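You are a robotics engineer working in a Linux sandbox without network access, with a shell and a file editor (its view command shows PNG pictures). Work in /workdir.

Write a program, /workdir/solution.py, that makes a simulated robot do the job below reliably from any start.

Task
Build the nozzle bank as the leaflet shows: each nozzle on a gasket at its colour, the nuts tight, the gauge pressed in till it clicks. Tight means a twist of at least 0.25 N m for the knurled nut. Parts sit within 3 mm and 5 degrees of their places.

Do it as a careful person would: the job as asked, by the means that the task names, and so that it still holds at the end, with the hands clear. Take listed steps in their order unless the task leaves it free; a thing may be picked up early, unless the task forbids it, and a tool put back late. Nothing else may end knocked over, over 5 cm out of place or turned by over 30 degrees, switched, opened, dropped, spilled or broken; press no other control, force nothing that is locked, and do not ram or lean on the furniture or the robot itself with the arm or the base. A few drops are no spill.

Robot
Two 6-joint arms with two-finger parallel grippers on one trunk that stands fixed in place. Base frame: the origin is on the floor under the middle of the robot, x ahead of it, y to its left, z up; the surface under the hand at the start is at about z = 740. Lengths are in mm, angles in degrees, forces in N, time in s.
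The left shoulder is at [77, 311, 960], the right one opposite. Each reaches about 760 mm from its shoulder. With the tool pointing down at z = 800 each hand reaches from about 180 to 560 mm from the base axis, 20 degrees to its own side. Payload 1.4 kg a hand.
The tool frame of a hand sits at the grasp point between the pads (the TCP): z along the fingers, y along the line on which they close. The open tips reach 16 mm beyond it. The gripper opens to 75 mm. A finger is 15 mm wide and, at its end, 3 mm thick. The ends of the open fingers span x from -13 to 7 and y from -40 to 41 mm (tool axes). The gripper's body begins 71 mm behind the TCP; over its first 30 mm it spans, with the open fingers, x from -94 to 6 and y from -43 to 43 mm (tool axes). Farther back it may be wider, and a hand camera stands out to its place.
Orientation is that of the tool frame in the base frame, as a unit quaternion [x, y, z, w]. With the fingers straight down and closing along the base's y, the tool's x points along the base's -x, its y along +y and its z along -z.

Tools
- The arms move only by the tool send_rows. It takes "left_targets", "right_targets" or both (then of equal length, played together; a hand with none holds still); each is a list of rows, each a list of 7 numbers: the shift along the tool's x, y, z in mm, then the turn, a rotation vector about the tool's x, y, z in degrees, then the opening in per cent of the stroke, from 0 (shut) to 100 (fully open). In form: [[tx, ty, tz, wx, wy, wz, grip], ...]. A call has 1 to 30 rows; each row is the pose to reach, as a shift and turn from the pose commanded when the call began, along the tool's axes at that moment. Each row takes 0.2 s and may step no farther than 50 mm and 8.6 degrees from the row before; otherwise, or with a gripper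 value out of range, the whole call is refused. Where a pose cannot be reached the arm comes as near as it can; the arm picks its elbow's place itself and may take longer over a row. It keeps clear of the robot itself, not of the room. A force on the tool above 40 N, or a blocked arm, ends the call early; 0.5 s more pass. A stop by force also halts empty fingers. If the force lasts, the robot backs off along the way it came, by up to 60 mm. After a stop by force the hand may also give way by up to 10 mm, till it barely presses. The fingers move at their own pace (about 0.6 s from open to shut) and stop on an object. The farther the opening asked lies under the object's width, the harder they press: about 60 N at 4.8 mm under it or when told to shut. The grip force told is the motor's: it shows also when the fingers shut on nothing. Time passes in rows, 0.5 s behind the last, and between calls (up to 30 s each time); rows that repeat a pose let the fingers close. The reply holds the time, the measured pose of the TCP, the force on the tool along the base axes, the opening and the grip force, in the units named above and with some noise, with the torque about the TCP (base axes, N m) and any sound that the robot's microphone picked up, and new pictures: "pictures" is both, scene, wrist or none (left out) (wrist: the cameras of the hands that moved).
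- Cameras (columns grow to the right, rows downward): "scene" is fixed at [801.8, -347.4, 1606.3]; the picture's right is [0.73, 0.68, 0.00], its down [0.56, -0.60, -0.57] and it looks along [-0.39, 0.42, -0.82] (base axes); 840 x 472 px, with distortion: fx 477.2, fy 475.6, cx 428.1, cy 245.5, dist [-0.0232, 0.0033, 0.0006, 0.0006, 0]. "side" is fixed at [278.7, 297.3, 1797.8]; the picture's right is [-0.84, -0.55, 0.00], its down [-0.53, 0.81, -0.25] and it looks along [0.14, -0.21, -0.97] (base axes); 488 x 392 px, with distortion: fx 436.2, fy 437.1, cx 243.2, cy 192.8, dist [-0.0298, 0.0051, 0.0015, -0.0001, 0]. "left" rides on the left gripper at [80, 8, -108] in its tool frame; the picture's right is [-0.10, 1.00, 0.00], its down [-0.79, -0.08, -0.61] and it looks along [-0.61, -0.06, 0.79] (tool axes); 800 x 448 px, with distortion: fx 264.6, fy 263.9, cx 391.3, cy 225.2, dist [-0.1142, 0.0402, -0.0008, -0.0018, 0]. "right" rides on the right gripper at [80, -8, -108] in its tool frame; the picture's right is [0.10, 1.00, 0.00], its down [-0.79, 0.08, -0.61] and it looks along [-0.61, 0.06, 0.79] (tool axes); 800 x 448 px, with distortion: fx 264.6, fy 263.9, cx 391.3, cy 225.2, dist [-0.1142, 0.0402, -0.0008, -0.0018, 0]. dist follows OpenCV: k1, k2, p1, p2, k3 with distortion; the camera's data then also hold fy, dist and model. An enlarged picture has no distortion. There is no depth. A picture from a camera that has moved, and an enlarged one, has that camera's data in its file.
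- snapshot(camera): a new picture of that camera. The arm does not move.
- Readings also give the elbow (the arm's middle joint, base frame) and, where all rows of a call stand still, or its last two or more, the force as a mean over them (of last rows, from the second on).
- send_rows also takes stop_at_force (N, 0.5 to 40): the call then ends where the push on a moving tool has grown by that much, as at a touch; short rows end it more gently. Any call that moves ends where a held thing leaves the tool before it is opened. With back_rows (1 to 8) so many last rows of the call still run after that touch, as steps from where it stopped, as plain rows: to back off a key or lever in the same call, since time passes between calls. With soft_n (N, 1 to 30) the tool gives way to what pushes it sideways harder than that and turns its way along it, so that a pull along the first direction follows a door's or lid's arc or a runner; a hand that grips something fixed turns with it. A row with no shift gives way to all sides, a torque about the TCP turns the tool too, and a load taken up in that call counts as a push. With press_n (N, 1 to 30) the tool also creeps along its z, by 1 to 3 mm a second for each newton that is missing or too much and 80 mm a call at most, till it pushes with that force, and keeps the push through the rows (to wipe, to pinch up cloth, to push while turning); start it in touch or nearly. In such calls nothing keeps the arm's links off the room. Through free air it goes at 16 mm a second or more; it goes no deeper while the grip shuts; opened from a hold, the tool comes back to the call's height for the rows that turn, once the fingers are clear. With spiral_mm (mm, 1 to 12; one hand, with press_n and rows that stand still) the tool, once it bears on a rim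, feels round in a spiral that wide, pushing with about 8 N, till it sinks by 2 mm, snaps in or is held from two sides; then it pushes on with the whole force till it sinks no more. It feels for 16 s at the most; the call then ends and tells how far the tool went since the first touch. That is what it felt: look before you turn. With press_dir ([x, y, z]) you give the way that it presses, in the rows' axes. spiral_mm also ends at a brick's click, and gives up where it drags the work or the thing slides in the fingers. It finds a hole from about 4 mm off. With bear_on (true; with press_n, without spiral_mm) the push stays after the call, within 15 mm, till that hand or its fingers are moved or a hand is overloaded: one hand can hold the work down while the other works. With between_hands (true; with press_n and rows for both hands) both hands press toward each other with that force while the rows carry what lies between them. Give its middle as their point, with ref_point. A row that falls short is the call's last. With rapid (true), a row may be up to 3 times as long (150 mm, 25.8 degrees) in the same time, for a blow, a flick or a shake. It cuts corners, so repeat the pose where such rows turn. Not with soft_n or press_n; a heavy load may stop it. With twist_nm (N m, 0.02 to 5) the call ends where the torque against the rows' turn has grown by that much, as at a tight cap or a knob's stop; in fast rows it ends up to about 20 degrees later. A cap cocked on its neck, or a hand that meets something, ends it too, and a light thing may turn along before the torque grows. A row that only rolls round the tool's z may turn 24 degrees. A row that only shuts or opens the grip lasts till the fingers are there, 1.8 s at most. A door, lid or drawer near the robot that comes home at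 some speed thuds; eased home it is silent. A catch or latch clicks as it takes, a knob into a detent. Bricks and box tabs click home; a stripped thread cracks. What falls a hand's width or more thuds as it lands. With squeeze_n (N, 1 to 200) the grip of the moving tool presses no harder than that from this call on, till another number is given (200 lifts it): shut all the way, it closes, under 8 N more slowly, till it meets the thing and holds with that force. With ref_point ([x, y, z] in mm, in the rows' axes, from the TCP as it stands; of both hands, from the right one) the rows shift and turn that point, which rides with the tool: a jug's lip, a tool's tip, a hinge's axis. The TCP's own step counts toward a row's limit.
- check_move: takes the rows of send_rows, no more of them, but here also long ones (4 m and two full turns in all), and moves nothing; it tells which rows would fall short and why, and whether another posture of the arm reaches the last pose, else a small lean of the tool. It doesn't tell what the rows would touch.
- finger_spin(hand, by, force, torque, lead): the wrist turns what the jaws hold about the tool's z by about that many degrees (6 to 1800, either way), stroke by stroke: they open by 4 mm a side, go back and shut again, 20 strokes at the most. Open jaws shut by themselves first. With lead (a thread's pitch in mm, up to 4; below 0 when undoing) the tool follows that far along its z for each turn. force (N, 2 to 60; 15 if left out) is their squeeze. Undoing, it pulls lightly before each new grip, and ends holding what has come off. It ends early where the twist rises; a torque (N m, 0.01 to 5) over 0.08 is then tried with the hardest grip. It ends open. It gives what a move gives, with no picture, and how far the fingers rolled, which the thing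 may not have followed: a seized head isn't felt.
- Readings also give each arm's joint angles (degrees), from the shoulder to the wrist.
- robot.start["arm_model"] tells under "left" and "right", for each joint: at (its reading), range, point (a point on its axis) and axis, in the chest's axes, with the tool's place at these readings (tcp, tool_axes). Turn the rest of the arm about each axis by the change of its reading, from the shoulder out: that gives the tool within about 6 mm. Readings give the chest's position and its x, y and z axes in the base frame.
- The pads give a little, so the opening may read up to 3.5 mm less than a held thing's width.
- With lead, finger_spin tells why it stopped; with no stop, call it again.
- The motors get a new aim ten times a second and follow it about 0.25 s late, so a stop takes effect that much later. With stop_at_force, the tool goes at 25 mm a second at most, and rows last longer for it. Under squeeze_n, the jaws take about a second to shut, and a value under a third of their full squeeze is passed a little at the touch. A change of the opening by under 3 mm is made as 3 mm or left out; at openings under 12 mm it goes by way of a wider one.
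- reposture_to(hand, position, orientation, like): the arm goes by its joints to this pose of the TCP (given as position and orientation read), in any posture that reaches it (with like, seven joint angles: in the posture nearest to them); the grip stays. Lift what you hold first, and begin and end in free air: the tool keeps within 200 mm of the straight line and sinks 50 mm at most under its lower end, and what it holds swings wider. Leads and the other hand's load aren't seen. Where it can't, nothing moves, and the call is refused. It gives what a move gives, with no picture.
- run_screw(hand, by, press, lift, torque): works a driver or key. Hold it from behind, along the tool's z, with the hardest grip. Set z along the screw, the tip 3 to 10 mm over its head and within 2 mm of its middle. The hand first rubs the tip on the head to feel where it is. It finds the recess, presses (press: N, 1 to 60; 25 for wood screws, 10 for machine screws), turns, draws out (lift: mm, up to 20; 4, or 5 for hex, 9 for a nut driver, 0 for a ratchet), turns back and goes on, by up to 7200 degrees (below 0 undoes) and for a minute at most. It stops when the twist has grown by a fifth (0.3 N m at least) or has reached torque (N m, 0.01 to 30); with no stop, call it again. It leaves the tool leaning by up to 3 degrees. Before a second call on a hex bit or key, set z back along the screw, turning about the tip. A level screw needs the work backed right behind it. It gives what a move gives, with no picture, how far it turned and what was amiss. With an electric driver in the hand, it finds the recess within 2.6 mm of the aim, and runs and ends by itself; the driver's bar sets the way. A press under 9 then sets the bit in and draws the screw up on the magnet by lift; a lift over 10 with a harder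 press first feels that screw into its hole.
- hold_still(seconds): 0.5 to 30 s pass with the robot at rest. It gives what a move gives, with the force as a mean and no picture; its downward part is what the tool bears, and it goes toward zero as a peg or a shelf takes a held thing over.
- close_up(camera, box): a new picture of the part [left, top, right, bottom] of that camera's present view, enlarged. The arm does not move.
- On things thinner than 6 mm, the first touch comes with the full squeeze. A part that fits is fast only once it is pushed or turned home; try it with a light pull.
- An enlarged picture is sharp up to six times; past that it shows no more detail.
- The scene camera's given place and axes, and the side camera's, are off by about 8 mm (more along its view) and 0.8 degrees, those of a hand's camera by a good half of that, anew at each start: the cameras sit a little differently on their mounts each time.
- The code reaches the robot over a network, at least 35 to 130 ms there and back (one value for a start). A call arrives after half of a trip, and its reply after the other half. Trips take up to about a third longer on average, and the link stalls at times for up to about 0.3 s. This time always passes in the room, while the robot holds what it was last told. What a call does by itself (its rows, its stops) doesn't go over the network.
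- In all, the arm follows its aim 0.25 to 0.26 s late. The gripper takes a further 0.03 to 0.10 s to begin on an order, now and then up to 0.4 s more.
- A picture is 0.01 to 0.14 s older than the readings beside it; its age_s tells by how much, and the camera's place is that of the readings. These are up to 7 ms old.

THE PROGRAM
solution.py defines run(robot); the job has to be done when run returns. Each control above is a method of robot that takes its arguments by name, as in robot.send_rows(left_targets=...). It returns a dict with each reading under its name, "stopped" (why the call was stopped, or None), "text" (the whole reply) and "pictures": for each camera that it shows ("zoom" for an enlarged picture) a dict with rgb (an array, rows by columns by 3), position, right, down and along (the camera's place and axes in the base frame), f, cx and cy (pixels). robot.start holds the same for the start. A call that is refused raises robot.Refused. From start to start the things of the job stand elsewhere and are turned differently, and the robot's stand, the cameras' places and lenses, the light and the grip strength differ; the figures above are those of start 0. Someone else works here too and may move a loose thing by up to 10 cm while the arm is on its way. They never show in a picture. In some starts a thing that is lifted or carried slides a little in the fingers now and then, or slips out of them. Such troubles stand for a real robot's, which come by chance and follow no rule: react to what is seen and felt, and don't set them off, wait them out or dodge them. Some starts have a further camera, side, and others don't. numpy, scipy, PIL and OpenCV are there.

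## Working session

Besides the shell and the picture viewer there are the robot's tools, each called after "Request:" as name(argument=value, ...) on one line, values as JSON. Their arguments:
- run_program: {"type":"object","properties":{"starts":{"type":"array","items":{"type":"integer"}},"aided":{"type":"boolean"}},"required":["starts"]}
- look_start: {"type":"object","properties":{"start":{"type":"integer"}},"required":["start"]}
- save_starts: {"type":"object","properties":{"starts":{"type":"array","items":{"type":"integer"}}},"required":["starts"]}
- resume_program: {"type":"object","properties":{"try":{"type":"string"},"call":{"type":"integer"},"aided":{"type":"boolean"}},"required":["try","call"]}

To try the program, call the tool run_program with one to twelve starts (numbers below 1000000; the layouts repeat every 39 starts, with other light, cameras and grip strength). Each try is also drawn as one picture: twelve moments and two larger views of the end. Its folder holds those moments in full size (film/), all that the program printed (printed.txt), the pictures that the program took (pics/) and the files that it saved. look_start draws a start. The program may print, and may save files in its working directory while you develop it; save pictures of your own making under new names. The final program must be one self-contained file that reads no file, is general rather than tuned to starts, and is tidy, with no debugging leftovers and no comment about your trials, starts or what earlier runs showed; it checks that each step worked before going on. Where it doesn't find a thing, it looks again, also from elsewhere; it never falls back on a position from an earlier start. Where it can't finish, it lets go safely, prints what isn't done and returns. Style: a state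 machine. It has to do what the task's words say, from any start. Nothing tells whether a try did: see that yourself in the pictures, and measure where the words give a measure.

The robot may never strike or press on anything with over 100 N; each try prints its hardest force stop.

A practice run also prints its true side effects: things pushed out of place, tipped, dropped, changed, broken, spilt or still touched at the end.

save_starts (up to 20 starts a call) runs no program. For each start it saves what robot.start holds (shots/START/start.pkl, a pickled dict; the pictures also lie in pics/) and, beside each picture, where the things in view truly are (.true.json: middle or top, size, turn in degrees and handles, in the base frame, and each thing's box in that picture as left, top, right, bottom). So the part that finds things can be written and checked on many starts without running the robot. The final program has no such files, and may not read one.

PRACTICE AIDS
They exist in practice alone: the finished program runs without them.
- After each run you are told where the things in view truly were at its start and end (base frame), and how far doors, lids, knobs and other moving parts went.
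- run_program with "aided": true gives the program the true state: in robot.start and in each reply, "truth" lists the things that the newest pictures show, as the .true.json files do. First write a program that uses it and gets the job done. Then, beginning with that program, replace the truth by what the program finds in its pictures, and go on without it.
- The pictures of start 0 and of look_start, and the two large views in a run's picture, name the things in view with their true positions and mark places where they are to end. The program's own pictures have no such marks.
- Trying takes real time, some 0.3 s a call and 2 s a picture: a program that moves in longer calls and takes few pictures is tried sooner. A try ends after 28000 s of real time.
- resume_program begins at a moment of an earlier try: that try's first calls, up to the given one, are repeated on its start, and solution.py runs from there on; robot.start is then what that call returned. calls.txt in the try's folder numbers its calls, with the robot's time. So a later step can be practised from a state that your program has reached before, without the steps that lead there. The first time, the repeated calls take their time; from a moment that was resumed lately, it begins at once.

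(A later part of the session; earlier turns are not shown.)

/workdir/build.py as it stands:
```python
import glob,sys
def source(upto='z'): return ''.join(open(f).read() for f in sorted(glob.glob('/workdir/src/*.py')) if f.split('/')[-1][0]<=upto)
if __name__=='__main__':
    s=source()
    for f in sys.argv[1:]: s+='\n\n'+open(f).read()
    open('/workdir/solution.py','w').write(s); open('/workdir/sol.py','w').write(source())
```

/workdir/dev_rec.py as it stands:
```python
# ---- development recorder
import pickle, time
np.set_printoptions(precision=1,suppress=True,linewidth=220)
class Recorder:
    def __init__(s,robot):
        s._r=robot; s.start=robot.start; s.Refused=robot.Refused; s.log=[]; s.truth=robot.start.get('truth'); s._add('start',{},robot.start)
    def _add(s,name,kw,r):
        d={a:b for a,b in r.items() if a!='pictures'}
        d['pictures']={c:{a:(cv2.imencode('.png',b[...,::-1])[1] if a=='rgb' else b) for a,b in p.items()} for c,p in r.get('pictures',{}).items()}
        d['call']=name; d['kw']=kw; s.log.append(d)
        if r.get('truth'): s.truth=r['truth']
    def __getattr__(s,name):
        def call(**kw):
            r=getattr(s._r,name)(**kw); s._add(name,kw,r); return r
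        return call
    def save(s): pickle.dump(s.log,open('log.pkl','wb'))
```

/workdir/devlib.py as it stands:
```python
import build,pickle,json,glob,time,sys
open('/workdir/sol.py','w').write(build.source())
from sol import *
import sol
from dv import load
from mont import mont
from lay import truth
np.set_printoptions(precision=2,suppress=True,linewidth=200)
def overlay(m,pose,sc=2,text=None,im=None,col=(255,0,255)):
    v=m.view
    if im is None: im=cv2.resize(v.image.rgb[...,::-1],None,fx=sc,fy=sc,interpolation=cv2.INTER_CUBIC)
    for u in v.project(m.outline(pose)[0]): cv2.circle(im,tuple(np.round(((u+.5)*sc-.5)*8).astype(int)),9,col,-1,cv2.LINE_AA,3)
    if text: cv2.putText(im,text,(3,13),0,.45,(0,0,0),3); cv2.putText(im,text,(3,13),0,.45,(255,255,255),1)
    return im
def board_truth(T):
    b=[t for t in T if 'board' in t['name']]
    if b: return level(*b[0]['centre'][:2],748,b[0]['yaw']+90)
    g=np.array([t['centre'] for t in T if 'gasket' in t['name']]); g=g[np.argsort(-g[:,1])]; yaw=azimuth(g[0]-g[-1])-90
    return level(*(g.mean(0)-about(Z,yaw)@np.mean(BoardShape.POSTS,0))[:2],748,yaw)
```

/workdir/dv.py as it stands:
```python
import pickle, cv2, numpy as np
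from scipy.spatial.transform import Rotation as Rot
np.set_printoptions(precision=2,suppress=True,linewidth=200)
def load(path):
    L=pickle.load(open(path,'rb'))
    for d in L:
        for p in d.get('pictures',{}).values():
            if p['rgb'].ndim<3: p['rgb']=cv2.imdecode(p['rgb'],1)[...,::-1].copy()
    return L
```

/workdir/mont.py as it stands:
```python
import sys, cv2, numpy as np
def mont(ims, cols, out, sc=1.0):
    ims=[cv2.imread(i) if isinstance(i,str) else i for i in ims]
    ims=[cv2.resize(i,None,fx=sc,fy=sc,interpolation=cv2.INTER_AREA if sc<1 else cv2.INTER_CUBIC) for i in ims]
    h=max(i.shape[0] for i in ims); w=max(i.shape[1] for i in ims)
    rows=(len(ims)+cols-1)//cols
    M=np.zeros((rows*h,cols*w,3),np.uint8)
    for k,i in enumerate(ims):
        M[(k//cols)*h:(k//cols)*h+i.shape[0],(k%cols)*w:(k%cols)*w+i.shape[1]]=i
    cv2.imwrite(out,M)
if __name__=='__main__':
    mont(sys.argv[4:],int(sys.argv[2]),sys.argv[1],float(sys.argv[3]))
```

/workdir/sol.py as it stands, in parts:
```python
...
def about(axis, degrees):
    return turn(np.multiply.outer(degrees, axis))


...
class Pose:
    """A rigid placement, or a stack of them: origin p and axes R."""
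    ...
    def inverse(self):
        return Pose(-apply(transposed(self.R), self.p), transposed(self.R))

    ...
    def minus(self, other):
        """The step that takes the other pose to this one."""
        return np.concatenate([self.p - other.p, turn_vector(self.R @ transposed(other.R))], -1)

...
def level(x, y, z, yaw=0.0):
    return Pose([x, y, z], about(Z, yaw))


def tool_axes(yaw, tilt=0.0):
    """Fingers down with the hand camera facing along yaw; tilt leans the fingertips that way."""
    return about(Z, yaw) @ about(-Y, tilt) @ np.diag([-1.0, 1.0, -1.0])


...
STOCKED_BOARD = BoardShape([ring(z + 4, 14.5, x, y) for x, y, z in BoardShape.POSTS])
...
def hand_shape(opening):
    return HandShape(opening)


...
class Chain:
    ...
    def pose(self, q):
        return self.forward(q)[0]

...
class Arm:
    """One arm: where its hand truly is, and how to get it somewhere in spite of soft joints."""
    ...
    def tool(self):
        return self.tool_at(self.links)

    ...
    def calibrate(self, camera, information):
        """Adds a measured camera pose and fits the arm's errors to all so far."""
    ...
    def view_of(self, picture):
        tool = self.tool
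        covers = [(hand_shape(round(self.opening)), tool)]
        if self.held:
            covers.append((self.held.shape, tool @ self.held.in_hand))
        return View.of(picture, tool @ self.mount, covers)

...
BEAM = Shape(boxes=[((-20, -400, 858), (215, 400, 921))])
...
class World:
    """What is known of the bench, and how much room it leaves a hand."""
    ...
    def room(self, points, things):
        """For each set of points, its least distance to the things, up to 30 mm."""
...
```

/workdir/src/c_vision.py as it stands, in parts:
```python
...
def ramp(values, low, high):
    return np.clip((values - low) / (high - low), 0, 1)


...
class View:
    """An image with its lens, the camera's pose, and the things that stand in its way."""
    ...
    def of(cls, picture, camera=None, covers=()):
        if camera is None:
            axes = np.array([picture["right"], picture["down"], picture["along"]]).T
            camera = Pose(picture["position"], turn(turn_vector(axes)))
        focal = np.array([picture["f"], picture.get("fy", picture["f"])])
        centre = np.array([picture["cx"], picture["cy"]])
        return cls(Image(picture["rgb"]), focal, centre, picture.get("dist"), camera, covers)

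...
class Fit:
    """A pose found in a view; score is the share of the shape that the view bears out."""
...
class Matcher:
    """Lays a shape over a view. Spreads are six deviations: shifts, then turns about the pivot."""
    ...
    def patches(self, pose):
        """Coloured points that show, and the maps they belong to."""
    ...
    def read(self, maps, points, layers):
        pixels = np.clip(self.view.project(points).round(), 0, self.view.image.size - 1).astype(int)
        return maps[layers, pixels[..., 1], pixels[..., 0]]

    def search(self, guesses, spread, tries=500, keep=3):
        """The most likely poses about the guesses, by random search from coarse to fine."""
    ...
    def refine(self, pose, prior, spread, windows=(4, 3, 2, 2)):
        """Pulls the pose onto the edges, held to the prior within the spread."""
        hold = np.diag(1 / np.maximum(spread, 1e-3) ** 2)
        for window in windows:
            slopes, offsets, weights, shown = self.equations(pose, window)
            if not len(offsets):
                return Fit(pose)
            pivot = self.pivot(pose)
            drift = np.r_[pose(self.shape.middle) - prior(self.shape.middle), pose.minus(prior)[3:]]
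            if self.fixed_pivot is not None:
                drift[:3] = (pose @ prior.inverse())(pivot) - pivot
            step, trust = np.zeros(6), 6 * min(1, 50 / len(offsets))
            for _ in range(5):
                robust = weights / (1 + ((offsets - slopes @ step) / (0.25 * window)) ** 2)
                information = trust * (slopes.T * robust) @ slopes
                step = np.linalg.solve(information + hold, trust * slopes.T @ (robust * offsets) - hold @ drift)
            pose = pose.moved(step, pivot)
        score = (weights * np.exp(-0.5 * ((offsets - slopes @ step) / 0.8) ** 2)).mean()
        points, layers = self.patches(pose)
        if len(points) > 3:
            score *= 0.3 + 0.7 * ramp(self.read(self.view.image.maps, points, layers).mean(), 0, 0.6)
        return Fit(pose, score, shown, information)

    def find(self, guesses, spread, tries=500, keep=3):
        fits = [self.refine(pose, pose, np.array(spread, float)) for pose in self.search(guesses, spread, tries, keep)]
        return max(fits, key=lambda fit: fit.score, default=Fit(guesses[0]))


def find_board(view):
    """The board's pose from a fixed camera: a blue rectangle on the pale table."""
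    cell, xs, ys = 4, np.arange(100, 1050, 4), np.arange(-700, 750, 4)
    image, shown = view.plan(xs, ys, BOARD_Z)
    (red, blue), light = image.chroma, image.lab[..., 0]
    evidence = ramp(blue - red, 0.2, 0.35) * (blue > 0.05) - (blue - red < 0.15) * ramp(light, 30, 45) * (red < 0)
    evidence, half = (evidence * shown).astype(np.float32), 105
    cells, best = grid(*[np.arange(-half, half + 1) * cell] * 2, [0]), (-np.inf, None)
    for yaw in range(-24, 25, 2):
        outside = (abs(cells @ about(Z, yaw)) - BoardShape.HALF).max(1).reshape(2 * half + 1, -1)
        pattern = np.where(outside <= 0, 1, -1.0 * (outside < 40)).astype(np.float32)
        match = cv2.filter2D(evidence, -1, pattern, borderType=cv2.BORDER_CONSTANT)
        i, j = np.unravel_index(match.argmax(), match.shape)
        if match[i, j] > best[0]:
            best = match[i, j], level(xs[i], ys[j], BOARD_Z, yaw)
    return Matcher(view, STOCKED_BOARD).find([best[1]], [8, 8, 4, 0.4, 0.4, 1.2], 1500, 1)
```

```bash
cd /workdir && cat > t1.py <<'E'
from devlib import *
L=load('runs/011_start0/log.pkl')
C=[d for d in L if 'cal' in d]
ims=[d['pictures'][d['cal'][0]]['rgb'][...,::-1].copy() for d in C]
mont(ims[:10],3,'v/a.png',.75)
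print(L[0].keys()); print({k:v for k,v in C[0]['pictures']['left'].items() if k!='rgb'})
print(L[0]['truth'][0])
E
python3 t1.py; cat t_fing.py; cat t_kin.py
```

```text
dict_keys(['stopped', 'text', 'time_s', 'left_position', 'left_orientation', 'left_force', 'left_moment', 'left_grip_width', 'left_finger_force', 'left_joint angles', 'left_elbow', 'right_position', 'right_orientation', 'right_force', 'right_moment', 'right_grip_width', 'right_finger_force', 'right_joint angles', 'right_elbow', 'chest position', 'chest axes', 'truth', 'arm_model', 'pictures', 'call', 'kw'])
{'position': array([ 252.1,  341.9, 1056.5]), 'right': array([ 0.19,  0.98, -0.  ]), 'down': array([ 0.78, -0.14,  0.61]), 'along': array([ 0.59, -0.12, -0.8 ]), 'f': 264.6, 'cx': 391.3, 'cy': 225.2, 'fy': 263.9, 'dist': array([-0.11,  0.04, -0.  , -0.  ,  0.  ]), 'model': 'radial', 'age_s': 0.065}
{'name': 'manifold block', 'centre': [567.0, 34.0, 778.0], 'size': [347.0, 64.0, 60.0], 'yaw': -104.0, 'tilt': 0, 'foot_top_z': [748.0, 808.0]}
from fitdev import *
from mont import mont
L=load('runs/006_start21/log.pkl')
for d in L[20:32]:
    ks=[k for k in d if not k.startswith(('left_','right_','chest')) and k not in ('text','pictures','truth','tag','hand','cp','cR','time_s','stopped')]
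    if ks or d['stopped']: print(d['tag'],d['stopped'],{k:d[k] for k in ks})
ZK=[16,13,8,0,-6,-12,-20,-30,-40,-50,-60]
par={}
for i,z in enumerate(ZK):
    par['b%d'%i]=np.interp(-z,[-16,10,45,60],[3,7,24,28]); par['c%d'%i]=np.interp(-z,[-16,0,30,60],[-6,-15,-38,-75])
par['xa']=6;par['xs']=0;par['tip']=16
def mk(w):
  def model(p,eye):
    E=[]
    for s in (-1,1):
        for i in range(len(ZK)-1):
            z0,z1=ZK[i],ZK[i+1]
            E.append(seg([p['xa']+p['xs']*z0/50,s*(w/2+p['b%d'%i]),z0],[p['xa']+p['xs']*z1/50,s*(w/2+p['b%d'%(i+1)]),z1],6))
            if w>25 and z1>-45: E.append(seg([p['c%d'%i],s*w/2,z0],[p['c%d'%(i+1)],s*w/2,z1],6))
        E.append(seg([p['xa'],s*w/2,p['tip']],[p['xa'],s*(w/2+2),p['tip']],6))
        if w>25: E.append(seg([p['xa']-1,s*w/2,p['tip']],[p['c0'],s*w/2,p['tip']],6))
    return np.vstack([e[0] for e in E]),np.vstack([e[1] for e in E]),[],[]
  return model
V=[]
for i,d in enumerate(L):
    if d['tag']=='fingz':
        e=L[i-1];h=e['hand'];V.append((View(d['pictures']['zoom']),h,e[h+'_grip_width']))
        V.append((View(e['pictures'][h]),h,e[h+'_grip_width']))
M={'left':[np.array([[-0.0985, 0.9951, 0], [-0.7869, -0.0779, -0.6121], [-0.6092, -0.0603, 0.7908]]).T,np.array([80,8,-108.])],'right':[np.array([[0.0985, 0.9951, 0], [-0.7869, 0.0779, -0.6121], [-0.6092, 0.0603, 0.7908]]).T,np.array([80,-8,-108.])]}
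for h in M: M[h][0]=Rot.from_matrix(M[h][0]).as_matrix()
M0={h:list(M[h]) for h in M}
M['left'][1]=M['left'][1]+[2,.3,-.5];M['right'][1]=M['right'][1]+[-5.5,0,3]
free=[k for k in par if k not in ('tip','xa')]
for w in (25,15,10,6,4,3,2):
    obs=[]
    for v,h,g in V:
        P,T,_,_=mk(g)(par,0); R,c=M[h]; uv=v.proj(P,R,c); t=v.proj(P+.01*T,R,c)-uv; t/=np.linalg.norm(t,axis=1)[:,None]; n=t[:,::-1]*[1,-1]
        off,gr=match(v,uv,n,w if v.d is None else max(2,w/2)); ok=(gr>4)&(uv[:,1]<440)&(uv[:,0]>5)&(uv[:,0]<795); obs.append((v,h,g,ok,(uv+off[:,None]*n)[ok],n[ok]))
    def res(x):
        p=dict(par);p.update({k:par[k]+x[12+i] for i,k in enumerate(free)});o=[x[12:]*.05]
        for k,h in enumerate(M): o.append(lg(rv(x[6*k:6*k+3])@M[h][0]@M0[h][0].T)*5); o.append((M[h][1]+x[6*k+3:6*k+6]-M0[h][1])*.1)
        for v,h,g,ok,m,n in obs:
            d=x[:6] if h=='left' else x[6:12]; o.append(((v.proj(mk(g)(p,0)[0][ok],rv(d[:3])@M[h][0],M[h][1]+d[3:])-m)*n).sum(1))
        return np.concatenate(o)
    r=least_squares(res,np.zeros(12+len(free)),loss='cauchy',f_scale=w/5,max_nfev=8);x=r.x
    for i,k in enumerate(free): par[k]+=x[12+i]
    for k,h in enumerate(M): M[h]=[rv(x[6*k:6*k+3])@M[h][0],M[h][1]+x[6*k+3:6*k+6]]
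    print(w,np.median(abs(r.fun)))
print('b',[round(par['b%d'%i],2) for i in range(len(ZK))]);print('c',[round(par['c%d'%i],2) for i in range(len(ZK))],par['xs'])
for h in M: print(h,lg(M[h][0]@M0[h][0].T),M[h][1]-M0[h][1])
mont([draw(V[k][0],mk(V[k][2]),par,M[V[k][1]],1) for k in (0,4,8,13)],2,'v/a.png')
# mean over the saved starts
out=[]
for s in range(29):
    st=pickle.load(open(f'shots/{s}/start.pkl','rb'))
    for h in M:
        v=View(st['pictures'][h]); _,(p,)=bundle([(v,0)],mk(75),dict(par),[],[list(M0[h])],ws=(12,8,5,3,2),verbose=False)
        tip=np.array([0,0,8.]); out.append(np.r_[lg(p[0]@M0[h][0].T),M0[h][0]@(p[0].T@(tip-p[1]))+M0[h][1]-tip])
out=np.array(out);print(np.median(out,0),out.mean(0),out.std(0),np.median(out[::2],0),np.median(out[1::2],0))
from fitdev import *
from kin import Kin
import sys
out,st=pickle.load(open(sys.argv[1]+'/cal.pkl','rb'))
for h in ('left','right'):
    K=Kin(st['arm_model'][h],np.array(st['chest position'])); D=[o for o in out if o[0]['hand']==h]
    Q=[];Ms=[];prev=None
    for d,R,c,pose in D:
        q=np.array(d[h+'_joint angles'])[[0,1,3,4,5,6]]; p=np.array(d[h+'_position']); Rt=Rot.from_quat(d[h+'_orientation']).as_matrix()
        Ms.append((Rt.T@R,Rt.T@(c-p))); Q.append(q)
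        pp,RR=K.fk(q)
    Rm=Rot.from_matrix([m[0] for m in Ms]).mean().as_matrix(); tm=np.mean([m[1] for m in Ms],0); print(tm,np.std([m[1] for m in Ms],0),Rm.T.round(4).tolist(), 'fk err',pp-p)
    Q2=[K.ik(c-R@Rm.T@tm,R@Rm.T,q)[0] for q,(d,R,c,pose) in zip(Q,D)]; print('dq',np.std(np.array(Q)-Q2,0),np.mean(np.array(Q)-Q2,0)); Q=Q2
    S=[np.sign(K.ik(d['cp'],d['cR'],q)[0]-q) for q,(d,R,c,pose) in zip(Q,D)]
    S2=np.sign(np.diff(np.r_[[Q[0]],Q],axis=0))
    def grav(q):
        p,R,J,P=K.fk(q,True); ms=[(1.3,(P[1]+P[2])/2,2),(1.0,(P[2]+P[3])/2,3),(.45,P[4],4),(.35,P[5],5),(.7,p+R@[-44,0,-100],6)]
        t=np.zeros(6)
        for m,x,n in ms:
            for j in range(n): t[j]+=np.cross(x-P[j],[0,0,-9.8*m])@J[3:,j]/1000
        return t
    G=[grav(q) for q in Q]
    for name,use in (('offs+mount',[1,1,0,0,0]),('+sag',[1,1,1,0,0]),('+dir',[1,1,1,1,0]),('+base',[1,1,1,1,1])):
        def res(x):
            r=[]
            for q,g,s,(d,R,c,pose) in zip(Q,G,S2,D):
                p,Rt=K.fk(q+x[:6]+use[2]*x[12:18]*g+use[3]*x[18:24]*s); Rb=rv(use[4]*x[24:27]); p=Rb@(p-K.pt[0])+K.pt[0]+use[4]*x[27:30];Rt=Rb@Rt
                r.append(np.r_[lg(pose[0]@(Rt@rv(x[6:9])@Rm).T)*4,pose[1]-p-Rt@(tm+x[9:12])])
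            return np.r_[np.ravel(r),x*.1]
        r=least_squares(res,np.zeros(30),loss='soft_l1'); e=r.fun[:-30].reshape(-1,6); x=r.x
        print(h,name,'rms rot',(e[:,:3].std(0)/4).round(2),'pos',e[:,3:].std(0)); print('    off',x[:6],'mount',x[6:12],'sag',x[12:18],'dir',x[18:24],'base',x[24:])
```

View /workdir/v/a.png

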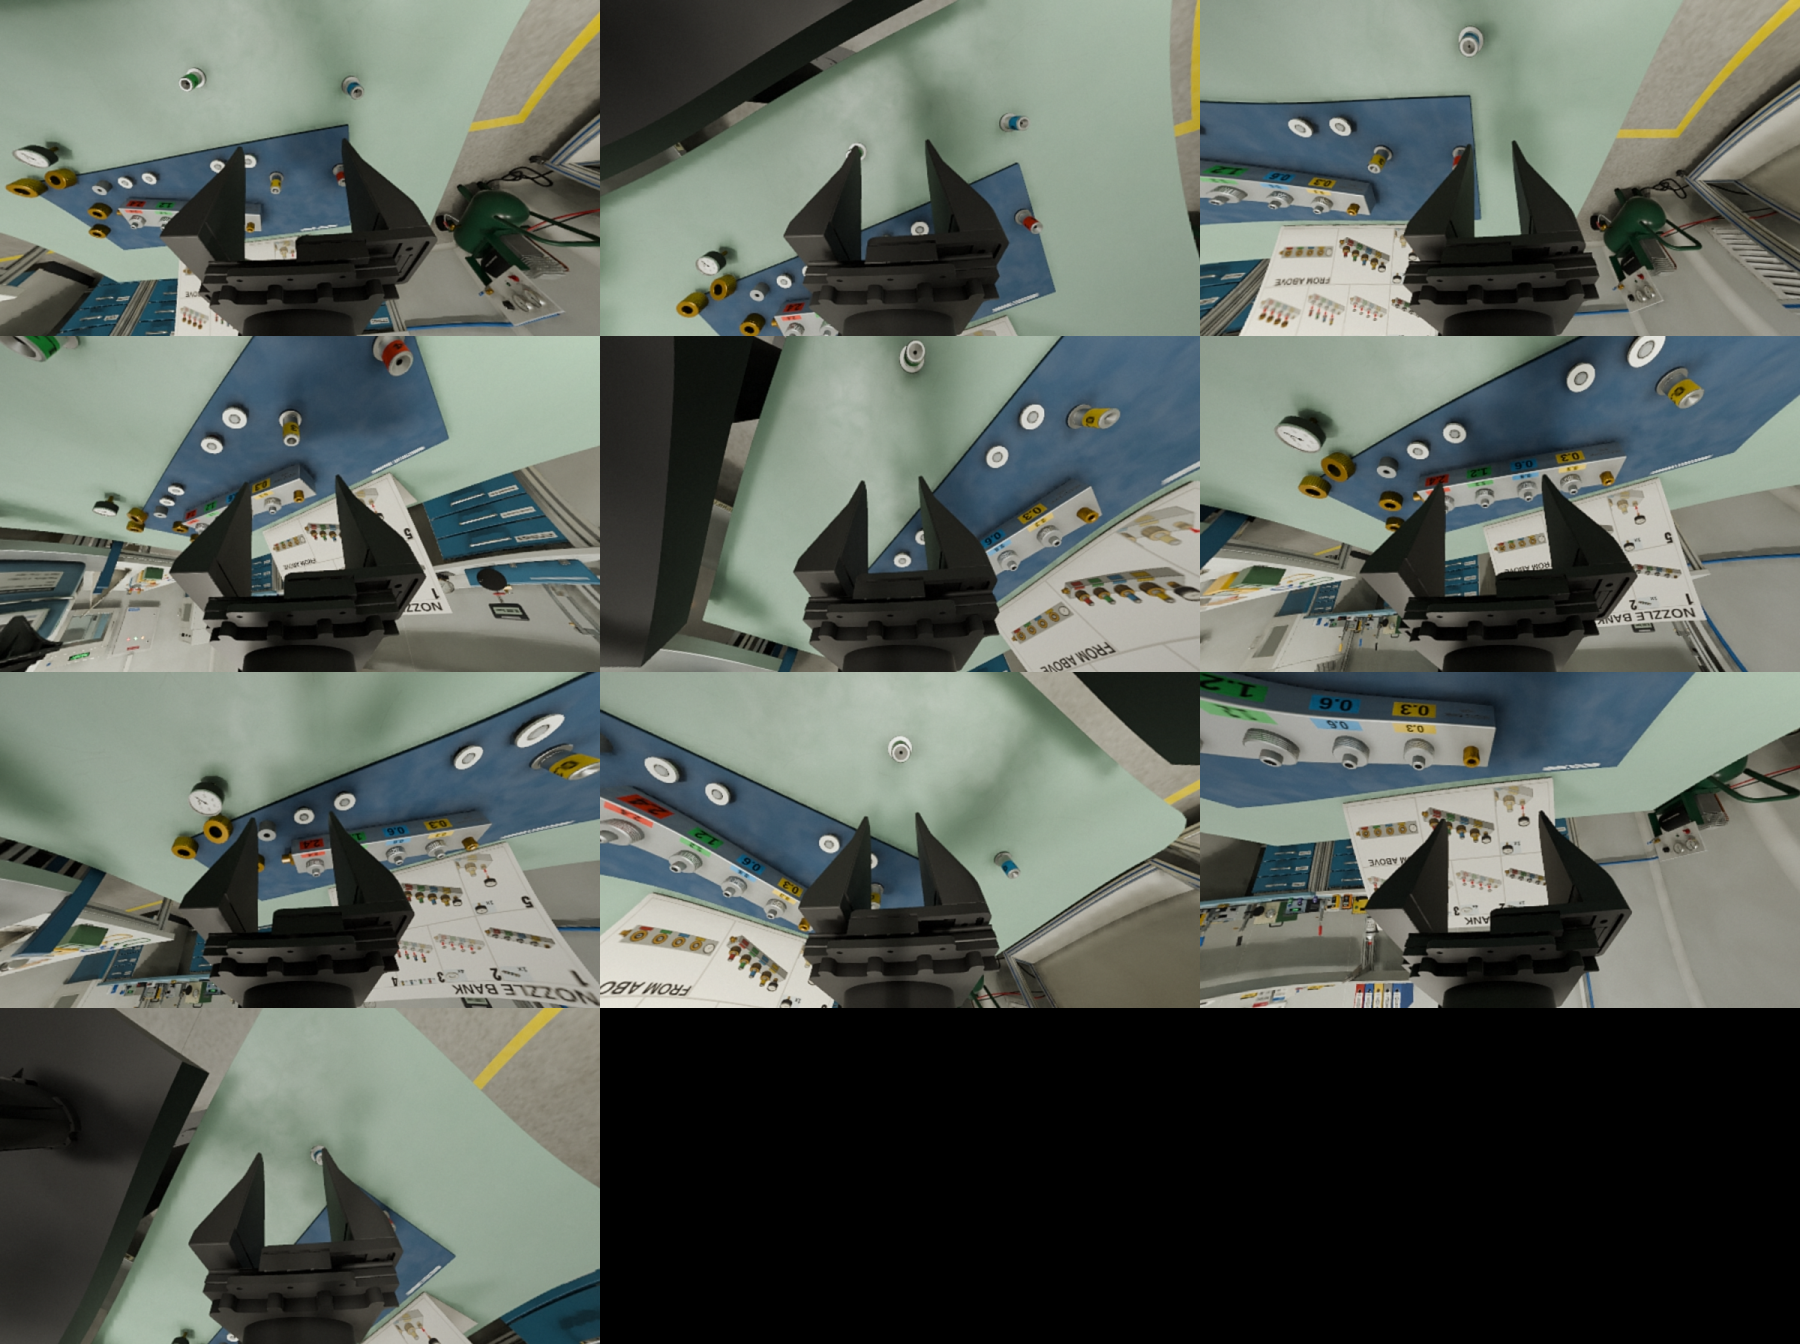

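```bash
cd /workdir && python3 - <<'E'
import re
p='src/c_vision.py'; s=open(p).read()
old=s[s.index("        score = (weights * np.exp(-0.5 * ((offsets - slopes @ step) / 0.8) ** 2)).mean()"):s.index("    def find(self, guesses")]
new='''        score = (weights * np.exp(-0.5 * ((offsets - slopes @ step) / 0.8) ** 2)).mean()
        return Fit(pose, score * self.colour_match(pose), shown, information)

    def colour_match(self, pose):
        points, layers = self.patches(pose)
        if len(points) < 4:
            return 1.0
        return 0.3 + 0.7 * ramp(self.read(self.view.image.maps, points, layers).mean(), 0, 0.6)

'''
s=s.replace(old,new)
s=s.replace('''def find_board(view):''','''class JointMatcher(Matcher):
    """Refines one pose in several views at once."""

    def __init__(self, matchers):
        super().__init__(None, matchers[0].shape, pivot=matchers[0].fixed_pivot)
        self.matchers = matchers

    def equations(self, pose, window):
        *columns, shown = zip(*(matcher.equations(pose, window) for matcher in self.matchers))
        return *map(np.concatenate, columns), max(shown)

    def colour_match(self, pose):
        return np.mean([matcher.colour_match(pose) for matcher in self.matchers])


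def find_board(view):''')
open(p,'w').write(s)
E
cat > t2.py <<'E'
from devlib import *
class R: pass
def setup(path):
    L=load(path); r=R(); r.start=L[0]; return L,r
def fit_mount(arm,shots):
    pivot=arm.design_mount.p
    ms=[Matcher(View.of(p,arm.design_mount),hand_shape(round(o,1)),pivot=pivot) for p,o in shots]
    spread=np.array([5,5,5,.5,.5,.5])
    J=JointMatcher(ms)
    starts=[m.search([Pose()],spread,600,1)[0] for m in ms[:4]]
    fit=max((J.refine(s,Pose(),spread,(5,4,3,2,2,2)) for s in starts),key=lambda f:f.score)
    arm.mount=fit.pose.inverse()@arm.design_mount
    return fit,ms
if __name__=='__main__':
  for run in sys.argv[1:]:
    L,r=setup(f'runs/{run}/log.pkl'); bt=board_truth(L[0]['truth'])
    b=find_board(View.of(L[0]['pictures']['scene'])).pose; board=level(*b.p[:2],748,b.yaw); print('board err',board.minus(bt))
    ims=[]
    for h in ('left','right'):
        a=Arm(r,h); C=[d for d in L if 'cal' in d and d['cal'][0]==h]
        t=time.time(); fit,ms=fit_mount(a,[(d['pictures'][h],d['cal'][3]) for d in C]); print(h,'mount',round(fit.score,2),a.mount.minus(a.design_mount),round(time.time()-t,1), np.sqrt(np.diag(np.linalg.inv(fit.information))))
        for k,d in enumerate(C):
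            t=time.time()
            _,a.q,a.play,a.opening=d['cal']; v=a.view_of(d['pictures'][h])
            spread=[15,15,10,3,3,4] if k==0 else [6,6,5,1.2,1.2,1.5] if k<3 else [3,3,3,.6,.6,.6]
            m=Matcher(v,STOCKED_BOARD,[(BEAM,Pose())],pivot=v.camera.p); f=m.find([board],spread,2000 if k==0 else 500,3)
            cam=board@f.pose.inverse()@v.camera
            e=cam.minus(v.camera); a.calibrate(cam,f.information); e2=cam.minus(a.tool@a.mount)
            print(k,round(f.score,2),round(f.shown,2),e,e2,np.sqrt(np.diag(np.linalg.inv(f.information+1e-3*np.eye(6)))),round(time.time()-t,1))
            ims.append(overlay(m,f.pose,1,f'{f.score:.2f}'))
        print(a.errors)
    mont(ims[10:16],2,'v/a.png')
E
python3 t2.py 011_start0 011_start3
```

```text
board err [ 1.05 -8.75  0.    0.    0.    0.38]
left mount 0.84 [ 0.64  0.92 -3.02  0.07 -0.2  -0.26] 0.9 [0.36 0.61 0.36 0.13 0.2  0.24]
0 0.84 0.65 [-3.99 -9.86  4.24  0.76 -1.3   0.26] [-0.05 -0.04  0.01  0.   -0.01  0.  ] [0.98 0.67 0.85 0.08 0.15 0.06] 0.6
1 0.75 0.31 [-0.3  -3.   -1.71  0.35 -1.12 -0.55] [-0.23 -0.22 -0.14  0.01 -0.06 -0.01] [0.95 1.06 1.27 0.09 0.22 0.06] 0.3
2 0.92 0.55 [-3.47  1.33 -0.36 -0.12 -0.15 -0.1 ] [-0.16  0.25  0.02 -0.02 -0.   -0.05] [0.56 0.77 0.54 0.11 0.09 0.08] 0.2
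3 0.89 0.81 [ 0.34  4.14 -2.8   0.3  -0.04 -0.01] [-0.01  0.1  -0.46  0.01 -0.01  0.04] [0.39 0.35 0.45 0.05 0.08 0.04] 0.3
4 0.87 0.48 [ 6.01  1.57 -2.12 -0.12  0.73  0.15] [ 0.49 -0.24 -0.62 -0.02  0.04  0.07] [0.25 0.94 0.65 0.13 0.08 0.1 ] 0.4
5 0.85 0.74 [ 0.63  1.01 -0.06  0.05  0.11 -0.09] [ 0.18  0.36 -0.18 -0.02  0.01 -0.05] [0.24 0.32 0.39 0.04 0.07 0.05] 0.3
6 0.82 0.72 [ 0.41  1.27  0.09 -0.05 -0.05 -0.15] [ 0.1   0.89  0.06 -0.05 -0.02 -0.13] [0.28 0.63 0.42 0.07 0.06 0.08] 0.2
7 0.87 0.49 [ 2.53  0.06 -0.57  0.05 -0.08  0.05] [ 0.47  0.05 -0.17  0.01 -0.02  0.02] [0.41 1.02 0.67 0.15 0.06 0.12] 0.3
8 0.98 0.31 [ 0.81 -1.33  1.77  0.02 -0.03  0.11] [ 0.39 -1.37  1.35  0.05  0.06  0.12] [ 2.31 17.83 10.73  0.9   1.27  1.32] 0.2
9 0.99 0.15 [ 1.61 -0.96 -0.32  0.17  0.   -0.08] [ 0.87 -0.79 -0.3   0.17 -0.02 -0.06] [ 7.91  6.03 26.34  0.6   2.78  0.36] 0.2
[ -1.93 -13.73  -2.71  -0.    -0.98   0.02   1.25   1.87  -2.85   0.08  -0.89  -0.3   -0.03   0.22  -0.75   0.08   1.    -0.13  -0.     0.03   0.1    0.44   0.87   0.     0.01  -0.    -0.     0.
  -0.01   0.01]
right mount 0.84 [ 0.36  2.52  0.08 -0.28  0.59 -0.21] 1.0 [0.33 0.58 0.34 0.13 0.19 0.23]
0 0.87 0.87 [-3.94 -5.31 -3.57  0.51 -2.43 -1.53] [-0.03 -0.   -0.05  0.   -0.01 -0.  ] [0.73 0.53 0.78 0.06 0.09 0.06] 0.5
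1 0.88 0.34 [-0.47 -0.42 -1.26 -0.33 -0.19  0.02] [-0.01  0.   -0.78  0.03 -0.06  0.02] [2.7  1.92 3.07 0.15 0.42 0.08] 0.2
2 0.88 0.45 [ 0.79 -0.76 -0.81  0.12  0.14 -0.21] [ 0.13 -0.08 -0.11  0.02  0.01 -0.04] [0.68 0.64 0.82 0.1  0.06 0.1 ] 0.2
3 0.89 0.86 [-3.84 -2.68  0.39 -0.04  0.39  0.04] [ 0.16 -0.14  0.56 -0.02  0.06 -0.01] [0.52 0.28 0.81 0.07 0.1  0.05] 0.2
4 0.85 0.38 [-3.6   2.19  0.06  0.14  0.02 -0.01] [-0.25  0.41  0.32 -0.03  0.05  0.01] [0.26 0.8  0.51 0.11 0.06 0.06] 0.2
5 0.88 0.85 [-0.9  -0.7   0.76 -0.2   0.29  0.12] [-0.11 -0.15  0.24 -0.03 -0.    0.05] [0.28 0.38 0.37 0.04 0.07 0.04] 0.2
6 0.81 0.74 [-0.82  0.28 -0.27 -0.03  0.04 -0.02] [-0.33  0.13 -0.09 -0.01  0.01 -0.02] [0.26 0.47 0.58 0.05 0.08 0.05] 0.2
7 0.83 0.45 [-0.81 -1.66  0.08  0.05 -0.36  0.08] [ 0.04 -0.77  0.21  0.04 -0.08  0.07] [0.37 1.03 0.55 0.12 0.09 0.1 ] 0.2
8 0.97 0.3 [-0.4   0.47  1.8   0.11 -0.02  0.09] [-0.67  0.35  1.51  0.06  0.04  0.05] [31.26 18.47 25.64  1.51  4.24  2.17] 0.3
9 0.71 0.04 [-0.16 -0.1  -0.12  0.04 -0.07  0.09] [-0.16 -0.24 -0.03  0.01 -0.06  0.09] [26.93 26.69 27.49  3.68  3.54  1.66] 0.1
[ -6.25 -14.48  -4.81   0.04  -0.5    0.12   0.58   3.86  -1.14  -0.18   0.11   0.47   0.21  -0.3   -0.84  -1.25  -0.5    1.45  -0.     0.03   0.02   0.5    0.72   0.    -0.03  -0.     0.    -0.
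   0.02   0.01]
board err [-13.15   3.59   0.     0.     0.     0.23]
left mount 0.8 [-6.06  4.52  0.34  0.09  0.37  0.08] 0.6 [0.33 0.59 0.34 0.14 0.18 0.24]
0 0.83 0.81 [-19.71   5.62  -5.61   1.01  -5.24   1.47] [-0.08 -0.01 -0.09  0.   -0.01  0.  ] [0.57 0.5  0.66 0.06 0.1  0.05] 0.5
1 0.84 0.48 [-1.28 -4.43 -7.04  0.31 -0.34  0.06] [-0.11 -0.01 -0.26  0.   -0.04 -0.  ] [0.63 0.4  0.65 0.04 0.14 0.04] 0.2
2 0.87 0.47 [-1.   -1.2  -0.39 -0.11  0.1   0.09] [-0.22 -0.42  0.14  0.02 -0.    0.04] [0.43 0.58 0.57 0.11 0.07 0.07] 0.2
3 0.85 0.77 [-0.37 -1.67  1.26  0.23 -0.11  0.01] [-0.21 -0.32 -0.08  0.03 -0.02 -0.01] [0.44 0.29 0.4  0.05 0.09 0.04] 0.2
4 0.83 0.51 [-1.89 -1.36 -1.13 -0.21 -0.17  0.07] [-0.28 -0.03 -0.77 -0.05 -0.09  0.03] [0.28 0.84 0.47 0.13 0.08 0.09] 0.2
5 0.85 0.56 [ 0.17  1.08  0.51  0.03  0.12 -0.1 ] [ 0.25  0.47  0.31 -0.    0.04 -0.07] [0.36 0.38 0.58 0.04 0.1  0.05] 0.2
6 0.76 0.61 [-0.08  0.31 -0.17  0.    0.11 -0.11] [ 0.02  0.25 -0.1  -0.01  0.04 -0.08] [0.24 0.48 0.36 0.06 0.07 0.06] 0.2
7 0.84 0.58 [ 0.87  0.05  0.43  0.26 -0.07 -0.04] [ 0.16 -0.06  0.47  0.08 -0.03 -0.04] [0.29 0.57 0.35 0.08 0.06 0.06] 0.2
8 0.98 0.25 [ 2.32 -2.39  1.26  0.12  0.14  0.19] [ 1.97 -2.24  1.01  0.16  0.22  0.22] [29.71 28.26 17.3   2.61  3.02  3.12] 0.2
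9 0.98 0.12 [ 0.86  1.18 -0.45  0.05 -0.14 -0.16] [ 0.52  0.94 -0.57 -0.02 -0.08 -0.14] [10.67  9.81 23.58  1.27  2.95  0.37] 0.2
[-33.98   3.18  -4.19   0.23  -0.6   -0.02  -5.76   2.92  -0.57   0.06  -0.24  -1.16   0.03  -0.66  -0.76  -3.81   0.51   0.35   0.     0.05   0.06   0.41   0.61   0.     0.01  -0.     0.    -0.
   0.01   0.01]
right mount 0.86 [-2.76  4.31  7.1  -0.34  0.25  0.07] 0.6 [0.27 0.5  0.3  0.11 0.17 0.2 ]
0 0.92 0.89 [-6.36  1.68 -3.53  0.19  1.16  5.19] [-0.01 -0.01 -0.02  0.   -0.    0.  ] [0.62 0.45 0.73 0.05 0.09 0.05] 0.5
1 0.9 0.33 [ 4.94 -0.46 -2.55  0.36  0.29 -0.18] [ 1.81  0.53 -1.22  0.09  0.24  0.04] [4.21 2.27 3.08 0.15 0.78 0.05] 0.3
2 0.92 0.44 [-1.23 -2.52  0.48  0.14  0.19 -0.08] [ 0.07 -0.3   0.24  0.01  0.03 -0.  ] [0.48 0.43 0.82 0.09 0.07 0.07] 0.2
3 0.89 0.82 [ 3.76 -3.23  0.56 -0.16  0.33 -0.14] [ 1.04 -0.39  1.33 -0.05  0.22 -0.05] [0.59 0.24 0.69 0.07 0.11 0.04] 0.2
4 0.85 0.35 [-1.74  2.15 -1.52 -0.06 -0.19  0.11] [-0.14  0.3  -0.34 -0.04 -0.05  0.07] [0.31 0.81 0.42 0.12 0.07 0.06] 0.2
5 0.89 0.77 [ 0.86 -0.6  -0.38 -0.47  0.32  0.14] [ 0.27 -0.23 -0.27 -0.03  0.04  0.08] [0.32 0.29 0.36 0.04 0.08 0.03] 0.2
6 0.84 0.72 [ 0.14 -0.95  0.41 -0.09  0.06  0.08] [ 0.03 -0.45  0.18 -0.03  0.02  0.07] [0.24 0.32 0.47 0.04 0.08 0.04] 0.2
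7 0.84 0.43 [-0.73 -1.54 -1.29  0.03 -0.28 -0.05] [-0.1  -0.44 -0.6   0.03 -0.06 -0.03] [0.38 0.82 0.48 0.12 0.1  0.07] 0.2
8 0.99 0.26 [-0.97 -0.84  0.53  0.23 -0.38  0.16] [-1.42 -0.88  0.14  0.19 -0.31  0.15] [30.94 18.85 25.6   2.02  4.97  2.4 ] 0.2
9 0.97 0.06 [ 0.12  1.17  0.36 -0.04 -0.05  0.08] [ 0.1   0.79  0.62 -0.12 -0.03  0.07] [17.82 29.02 29.25  4.44  2.51  1.11] 0.2
[-4.34  5.32 -5.34 -0.32 -1.28  0.08 -2.13 -0.83  5.26 -0.37 -0.26 -2.32  0.14  1.04 -0.38  2.19  0.22 -2.71  0.    0.01 -0.05  0.55  0.9   0.    0.02 -0.   -0.    0.    0.01  0.02]
```

```bash
cd /workdir && cat > x2.py <<'E'
def run(robot):
    robot=Recorder(robot)
    try:
        a=Arm(robot,'right'); n=0
        for y in (-200,0):
          for z in (752,800):
            for yaw,tilt,lean in [(0,0,0),(0,-20,0),(0,-35,0),(0,20,0),(45,0,0),(45,20,0),(90,0,0),(-60,0,0),(130,0,0),(150,25,0),(150,45,0),(90,0,20),(90,0,40),(90,0,-40),(90,0,55),(90,0,-55),(60,-30,-30),(60,-30,30)]:
                R=tool_axes(yaw,tilt)@about(X,lean)
                P=Pose(np.array([[330,y,900]]+[[x,y,z] for x in range(330,120,-10)]),R)
                rows=np.c_[(a.chain.pose(a.aim).inverse()@P).minus(Pose()),np.full(len(P),60)].tolist()
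                try: t=robot.check_move(right_targets=rows)['text']
                except robot.Refused as e: t=str(e)
                robot.log.append(dict(scan=(y,z,yaw,tilt,lean),text=t))
                if n<2: print(t[:900])
                n+=1
    finally: robot.save()
E
python3 build.py dev_rec.py x2.py
```

```text
(no output)
```

Request:
run_program(starts=[3], aided=true)

```text
start 3: the program ran to its end; ended at 9 s after 72 calls; force stops 0; side effects: none; picture: runs/012_start3/film.png
truly, at the start (base frame, mm): manifold block middle [568.0, -30.0, 778.0], turned 90.0 degrees; white gasket middle [400.0, 223.0, 759.0], turned -90.0 degrees; yellow nozzle middle [460.0, 290.0, 769.0], turned -90.0 degrees; white gasket middle [400.0, 161.0, 759.0], turned -90.0 degrees; blue nozzle middle [264.0, 308.0, 761.0], turned -69.0 degrees; white gasket middle [400.0, 2.0, 759.0], turned -90.0 degrees; green nozzle middle [386.0, 273.0, 769.0], turned -73.0 degrees; white gasket middle [400.0, -60.0, 759.0], turned -90.0 degrees; red nozzle middle [427.0, 414.0, 769.0], turned -88.0 degrees; knurled nut middle [352.0, -190.0, 755.0], turned -166.0 degrees; knurled nut middle [181.0, -196.0, 750.0], turned 138.0 degrees; knurled nut middle [472.0, -197.0, 758.0], turned -90.0 degrees; knurled nut middle [489.0, -289.0, 758.0], turned -14.0 degrees; vacuum gauge middle [299.0, -124.0, 759.0], turned 111.0 degrees; nozzle bank board middle [518.0, 55.0, 754.0], turned -90.0 degrees
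truly, at the end (base frame, mm): manifold block middle [568.0, -30.0, 778.0], turned 90.0 degrees; white gasket middle [400.0, 223.0, 759.0], turned -90.0 degrees; yellow nozzle middle [460.0, 290.0, 769.0], turned -90.0 degrees; white gasket middle [400.0, 161.0, 759.0], turned -90.0 degrees; blue nozzle middle [264.0, 308.0, 761.0], turned -69.0 degrees; white gasket middle [400.0, 2.0, 759.0], turned -90.0 degrees; green nozzle middle [386.0, 273.0, 769.0], turned -73.0 degrees; white gasket middle [400.0, -60.0, 759.0], turned -90.0 degrees; red nozzle middle [427.0, 414.0, 769.0], turned -88.0 degrees; knurled nut middle [352.0, -190.0, 755.0], turned -166.0 degrees; knurled nut middle [181.0, -196.0, 750.0], turned 138.0 degrees; knurled nut middle [472.0, -197.0, 758.0], turned -90.0 degrees; knurled nut middle [489.0, -289.0, 758.0], turned -14.0 degrees; vacuum gauge middle [299.0, -124.0, 759.0], turned 111.0 degrees; nozzle bank board middle [518.0, 55.0, 754.0], turned -90.0 degrees
right hand would fall short: row 10, 11, 12, 13, 14, 15, 16, 17, 18, 19, 20, 21, 22 (row 10: the arm would meet the robot's body; short by 4.0 mm and 0.0 degrees; no clear posture reaches the last pose from here)
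right hand would fall short: row 20, 21, 22 (row 20: the arm would meet the robot's body; short by 7.0 mm and 0.0 degrees; no clear posture reaches the last pose from here; it does with the tool turned by [0.0, 30.0, 0.0] degrees about the base axes)
```

```bash
cd /workdir && cat > t3.py <<'E'
from devlib import *
import re
L=pickle.load(open('runs/012_start3/log.pkl','rb'))
W=World(level(518,55,748))
hand=hand_shape(45)
for d in L:
    if 'scan' not in d: continue
    y,z,yaw,tilt,lean=d['scan']; t=d['text']
    m=re.search(r'short: row ([\d, ]+) \(row (\d+): ([^;]*); short by ([\d.]+) mm and ([\d.]+)',t)
    R=tool_axes(yaw,tilt)@about(X,lean)
    xs=np.arange(330,100,-1); P=Pose(np.c_[xs,0*xs+y,0*xs+z],R); room=W.room(P(np.vstack([hand.body,hand.fingers])),W.fixtures[:1]); mine=xs[np.argmax(room<0)] if (room<0).any() else None
    if m: r=int(m[2]); print(d['scan'],'limit',330-(r-2)*10+float(m[4]) if r>1 else None,'mine',mine,m[3][-22:],m[4],m[5],len(m[1].split(','))+r-23)
    else: print(d['scan'],t[:60],mine)
E
python3 t3.py
```

```text
(-200, 752, 0, 0, 0) limit 254.0 mine 314  meet the robot's body 4.0 0.0 0
(-200, 752, 0, -20, 0) limit 157.0 mine 278  meet the robot's body 7.0 0.0 0
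(-200, 752, 0, -35, 0) limit None mine 245 (1 is at the shoulder) 33.0 11.0 -19
(-200, 752, 0, 20, 0) limit 303.0 mine 264  meet the robot's body 13.0 0.0 0
(-200, 752, 45, 0, 0) limit 227.0 mine 304  meet the robot's body 7.0 0.0 0
(-200, 752, 45, 20, 0) limit 261.0 mine 262  meet the robot's body 11.0 0.0 0
(-200, 752, 90, 0, 0) limit 227.0 mine 256  meet the robot's body 7.0 0.0 0
(-200, 752, -60, 0, 0) limit 223.0 mine 287  meet the robot's body 13.0 0.0 0
(-200, 752, 130, 0, 0) limit 271.0 mine 285  meet the robot's body 11.0 0.0 0
(-200, 752, 150, 25, 0) limit None mine 276 (1 is at the shoulder) 13.0 16.0 0
(-200, 752, 150, 45, 0) limit None mine 260 (1 is at the shoulder) 21.0 27.0 0
(-200, 752, 90, 0, 20) limit 247.0 mine 305  meet the robot's body 7.0 0.0 0
(-200, 752, 90, 0, 40) limit 290.0 mine 330  meet the robot's body 10.0 0.0 0
(-200, 752, 90, 0, -40) limit None mine 188 (1 is at the shoulder) 38.0 34.0 -14
(-200, 752, 90, 0, 55) limit 353.0 mine 330  meet the robot's body 23.0 0.0 0
(-200, 752, 90, 0, -55) limit None mine 116 (1 is at the shoulder) 60.0 55.0 -12
(-200, 752, 60, -30, -30) limit None mine 216 (1 is at the shoulder) 56.0 33.0 -15
(-200, 752, 60, -30, 30) limit 214.0 mine 308  meet the robot's body 4.0 0.0 0
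(-200, 800, 0, 0, 0) limit 171.0 mine 314  meet the robot's body 11.0 0.0 0
(-200, 800, 0, -20, 0) limit 174.0 mine 278  meet the robot's body 4.0 0.0 0
(-200, 800, 0, -35, 0) limit None mine 228 (1 is at the shoulder) 33.0 11.0 -16
(-200, 800, 0, 20, 0) limit 229.0 mine 330  meet the robot's body 9.0 0.0 0
(-200, 800, 45, 0, 0) limit 213.0 mine 304  meet the robot's body 13.0 0.0 0
(-200, 800, 45, 20, 0) limit 227.0 mine 330  meet the robot's body 7.0 0.0 0
(-200, 800, 90, 0, 0) limit 227.0 mine 264  meet the robot's body 7.0 0.0 0
(-200, 800, -60, 0, 0) limit 220.0 mine 287  meet the robot's body 10.0 0.0 0
(-200, 800, 130, 0, 0) limit 271.0 mine 313  meet the robot's body 11.0 0.0 0
(-200, 800, 150, 25, 0) limit None mine 291 (1 is at the shoulder) 13.0 16.0 0
(-200, 800, 150, 45, 0) limit None mine 260 (1 is at the shoulder) 21.0 27.0 0
(-200, 800, 90, 0, 20) limit 247.0 mine 296  meet the robot's body 7.0 0.0 0
(-200, 800, 90, 0, 40) limit 257.0 mine 330  meet the robot's body 7.0 0.0 0
(-200, 800, 90, 0, -40) limit None mine 219 (1 is at the shoulder) 38.0 34.0 -12
(-200, 800, 90, 0, 55) limit 296.0 mine 330  meet the robot's body 6.0 0.0 0
(-200, 800, 90, 0, -55) limit None mine 203 (1 is at the shoulder) 60.0 55.0 -7
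(-200, 800, 60, -30, -30) limit None mine 210 (1 is at the shoulder) 56.0 33.0 -12
(-200, 800, 60, -30, 30) limit 235.0 mine 300  meet the robot's body 5.0 0.0 0
(0, 752, 0, 0, 0) limit 253.0 mine 314  meet the robot's body 13.0 0.0 0
(0, 752, 0, -20, 0) limit None mine 278 (1 is at the shoulder) 26.0 4.0 -18
(0, 752, 0, -35, 0) limit None mine 245 (1 is at the shoulder) 81.0 19.0 -17
(0, 752, 0, 20, 0) limit None mine 264 uld meet the other arm 12.0 2.0 0
(0, 752, 45, 0, 0) limit None mine 304 uld meet the other arm 26.0 8.0 0
(0, 752, 45, 20, 0) limit 261.0 mine 262  meet the robot's body 11.0 0.0 0
(0, 752, 90, 0, 0) limit None mine 256 uld meet the other arm 52.0 31.0 0
(0, 752, -60, 0, 0) limit 223.0 mine 287  meet the robot's body 13.0 0.0 0
(0, 752, 130, 0, 0) limit None mine 285 uld meet the other arm 59.0 51.0 0
(0, 752, 150, 25, 0) limit 248.0 mine 276  meet the robot's body 8.0 0.0 0
(0, 752, 150, 45, 0) limit None mine 260 (1 is at the shoulder) 4.0 5.0 -9
(0, 752, 90, 0, 20) limit None mine 305 uld meet the other arm 63.0 38.0 0
(0, 752, 90, 0, 40) limit None mine 330 uld meet the other arm 73.0 46.0 0
(0, 752, 90, 0, -40) limit None mine 188 (1 is at the shoulder) 70.0 44.0 -11
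(0, 752, 90, 0, 55) limit None mine 330 uld meet the other arm 80.0 54.0 0
(0, 752, 90, 0, -55) limit None mine 116 (1 is at the shoulder) 84.0 57.0 -2
(0, 752, 60, -30, -30) limit None mine 216 (1 is at the shoulder) 93.0 41.0 -7
(0, 752, 60, -30, 30) limit None mine 308 (1 is at the shoulder) 95.0 50.0 0
(0, 800, 0, 0, 0) limit 172.0 mine 314  meet the robot's body 12.0 0.0 0
(0, 800, 0, -20, 0) limit None mine 278 (1 is at the shoulder) 26.0 4.0 -16
(0, 800, 0, -35, 0) limit None mine 228 (1 is at the shoulder) 81.0 19.0 -13
(0, 800, 0, 20, 0) limit None mine 330 uld meet the other arm 12.0 2.0 0
(0, 800, 45, 0, 0) limit None mine 304 uld meet the other arm 26.0 8.0 0
(0, 800, 45, 20, 0) limit 227.0 mine 330  meet the robot's body 7.0 0.0 0
(0, 800, 90, 0, 0) limit None mine 264 uld meet the other arm 52.0 31.0 0
(0, 800, -60, 0, 0) limit 220.0 mine 287  meet the robot's body 10.0 0.0 0
(0, 800, 130, 0, 0) limit None mine 313 uld meet the other arm 59.0 51.0 0
(0, 800, 150, 25, 0) limit 222.0 mine 291  meet the robot's body 12.0 0.0 0
(0, 800, 150, 45, 0) limit None mine 260 (1 is at the shoulder) 4.0 5.0 -11
(0, 800, 90, 0, 20) limit None mine 296 uld meet the other arm 63.0 38.0 0
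(0, 800, 90, 0, 40) limit None mine 330 uld meet the other arm 73.0 46.0 0
(0, 800, 90, 0, -40) limit None mine 219 (1 is at the shoulder) 70.0 44.0 -5
(0, 800, 90, 0, 55) limit None mine 330 uld meet the other arm 80.0 54.0 0
(0, 800, 90, 0, -55) limit None mine 203 (1 is at the shoulder) 84.0 57.0 0
(0, 800, 60, -30, -30) limit None mine 210 (1 is at the shoulder) 93.0 41.0 -2
(0, 800, 60, -30, 30) limit None mine 300 (1 is at the shoulder) 95.0 50.0 0
```

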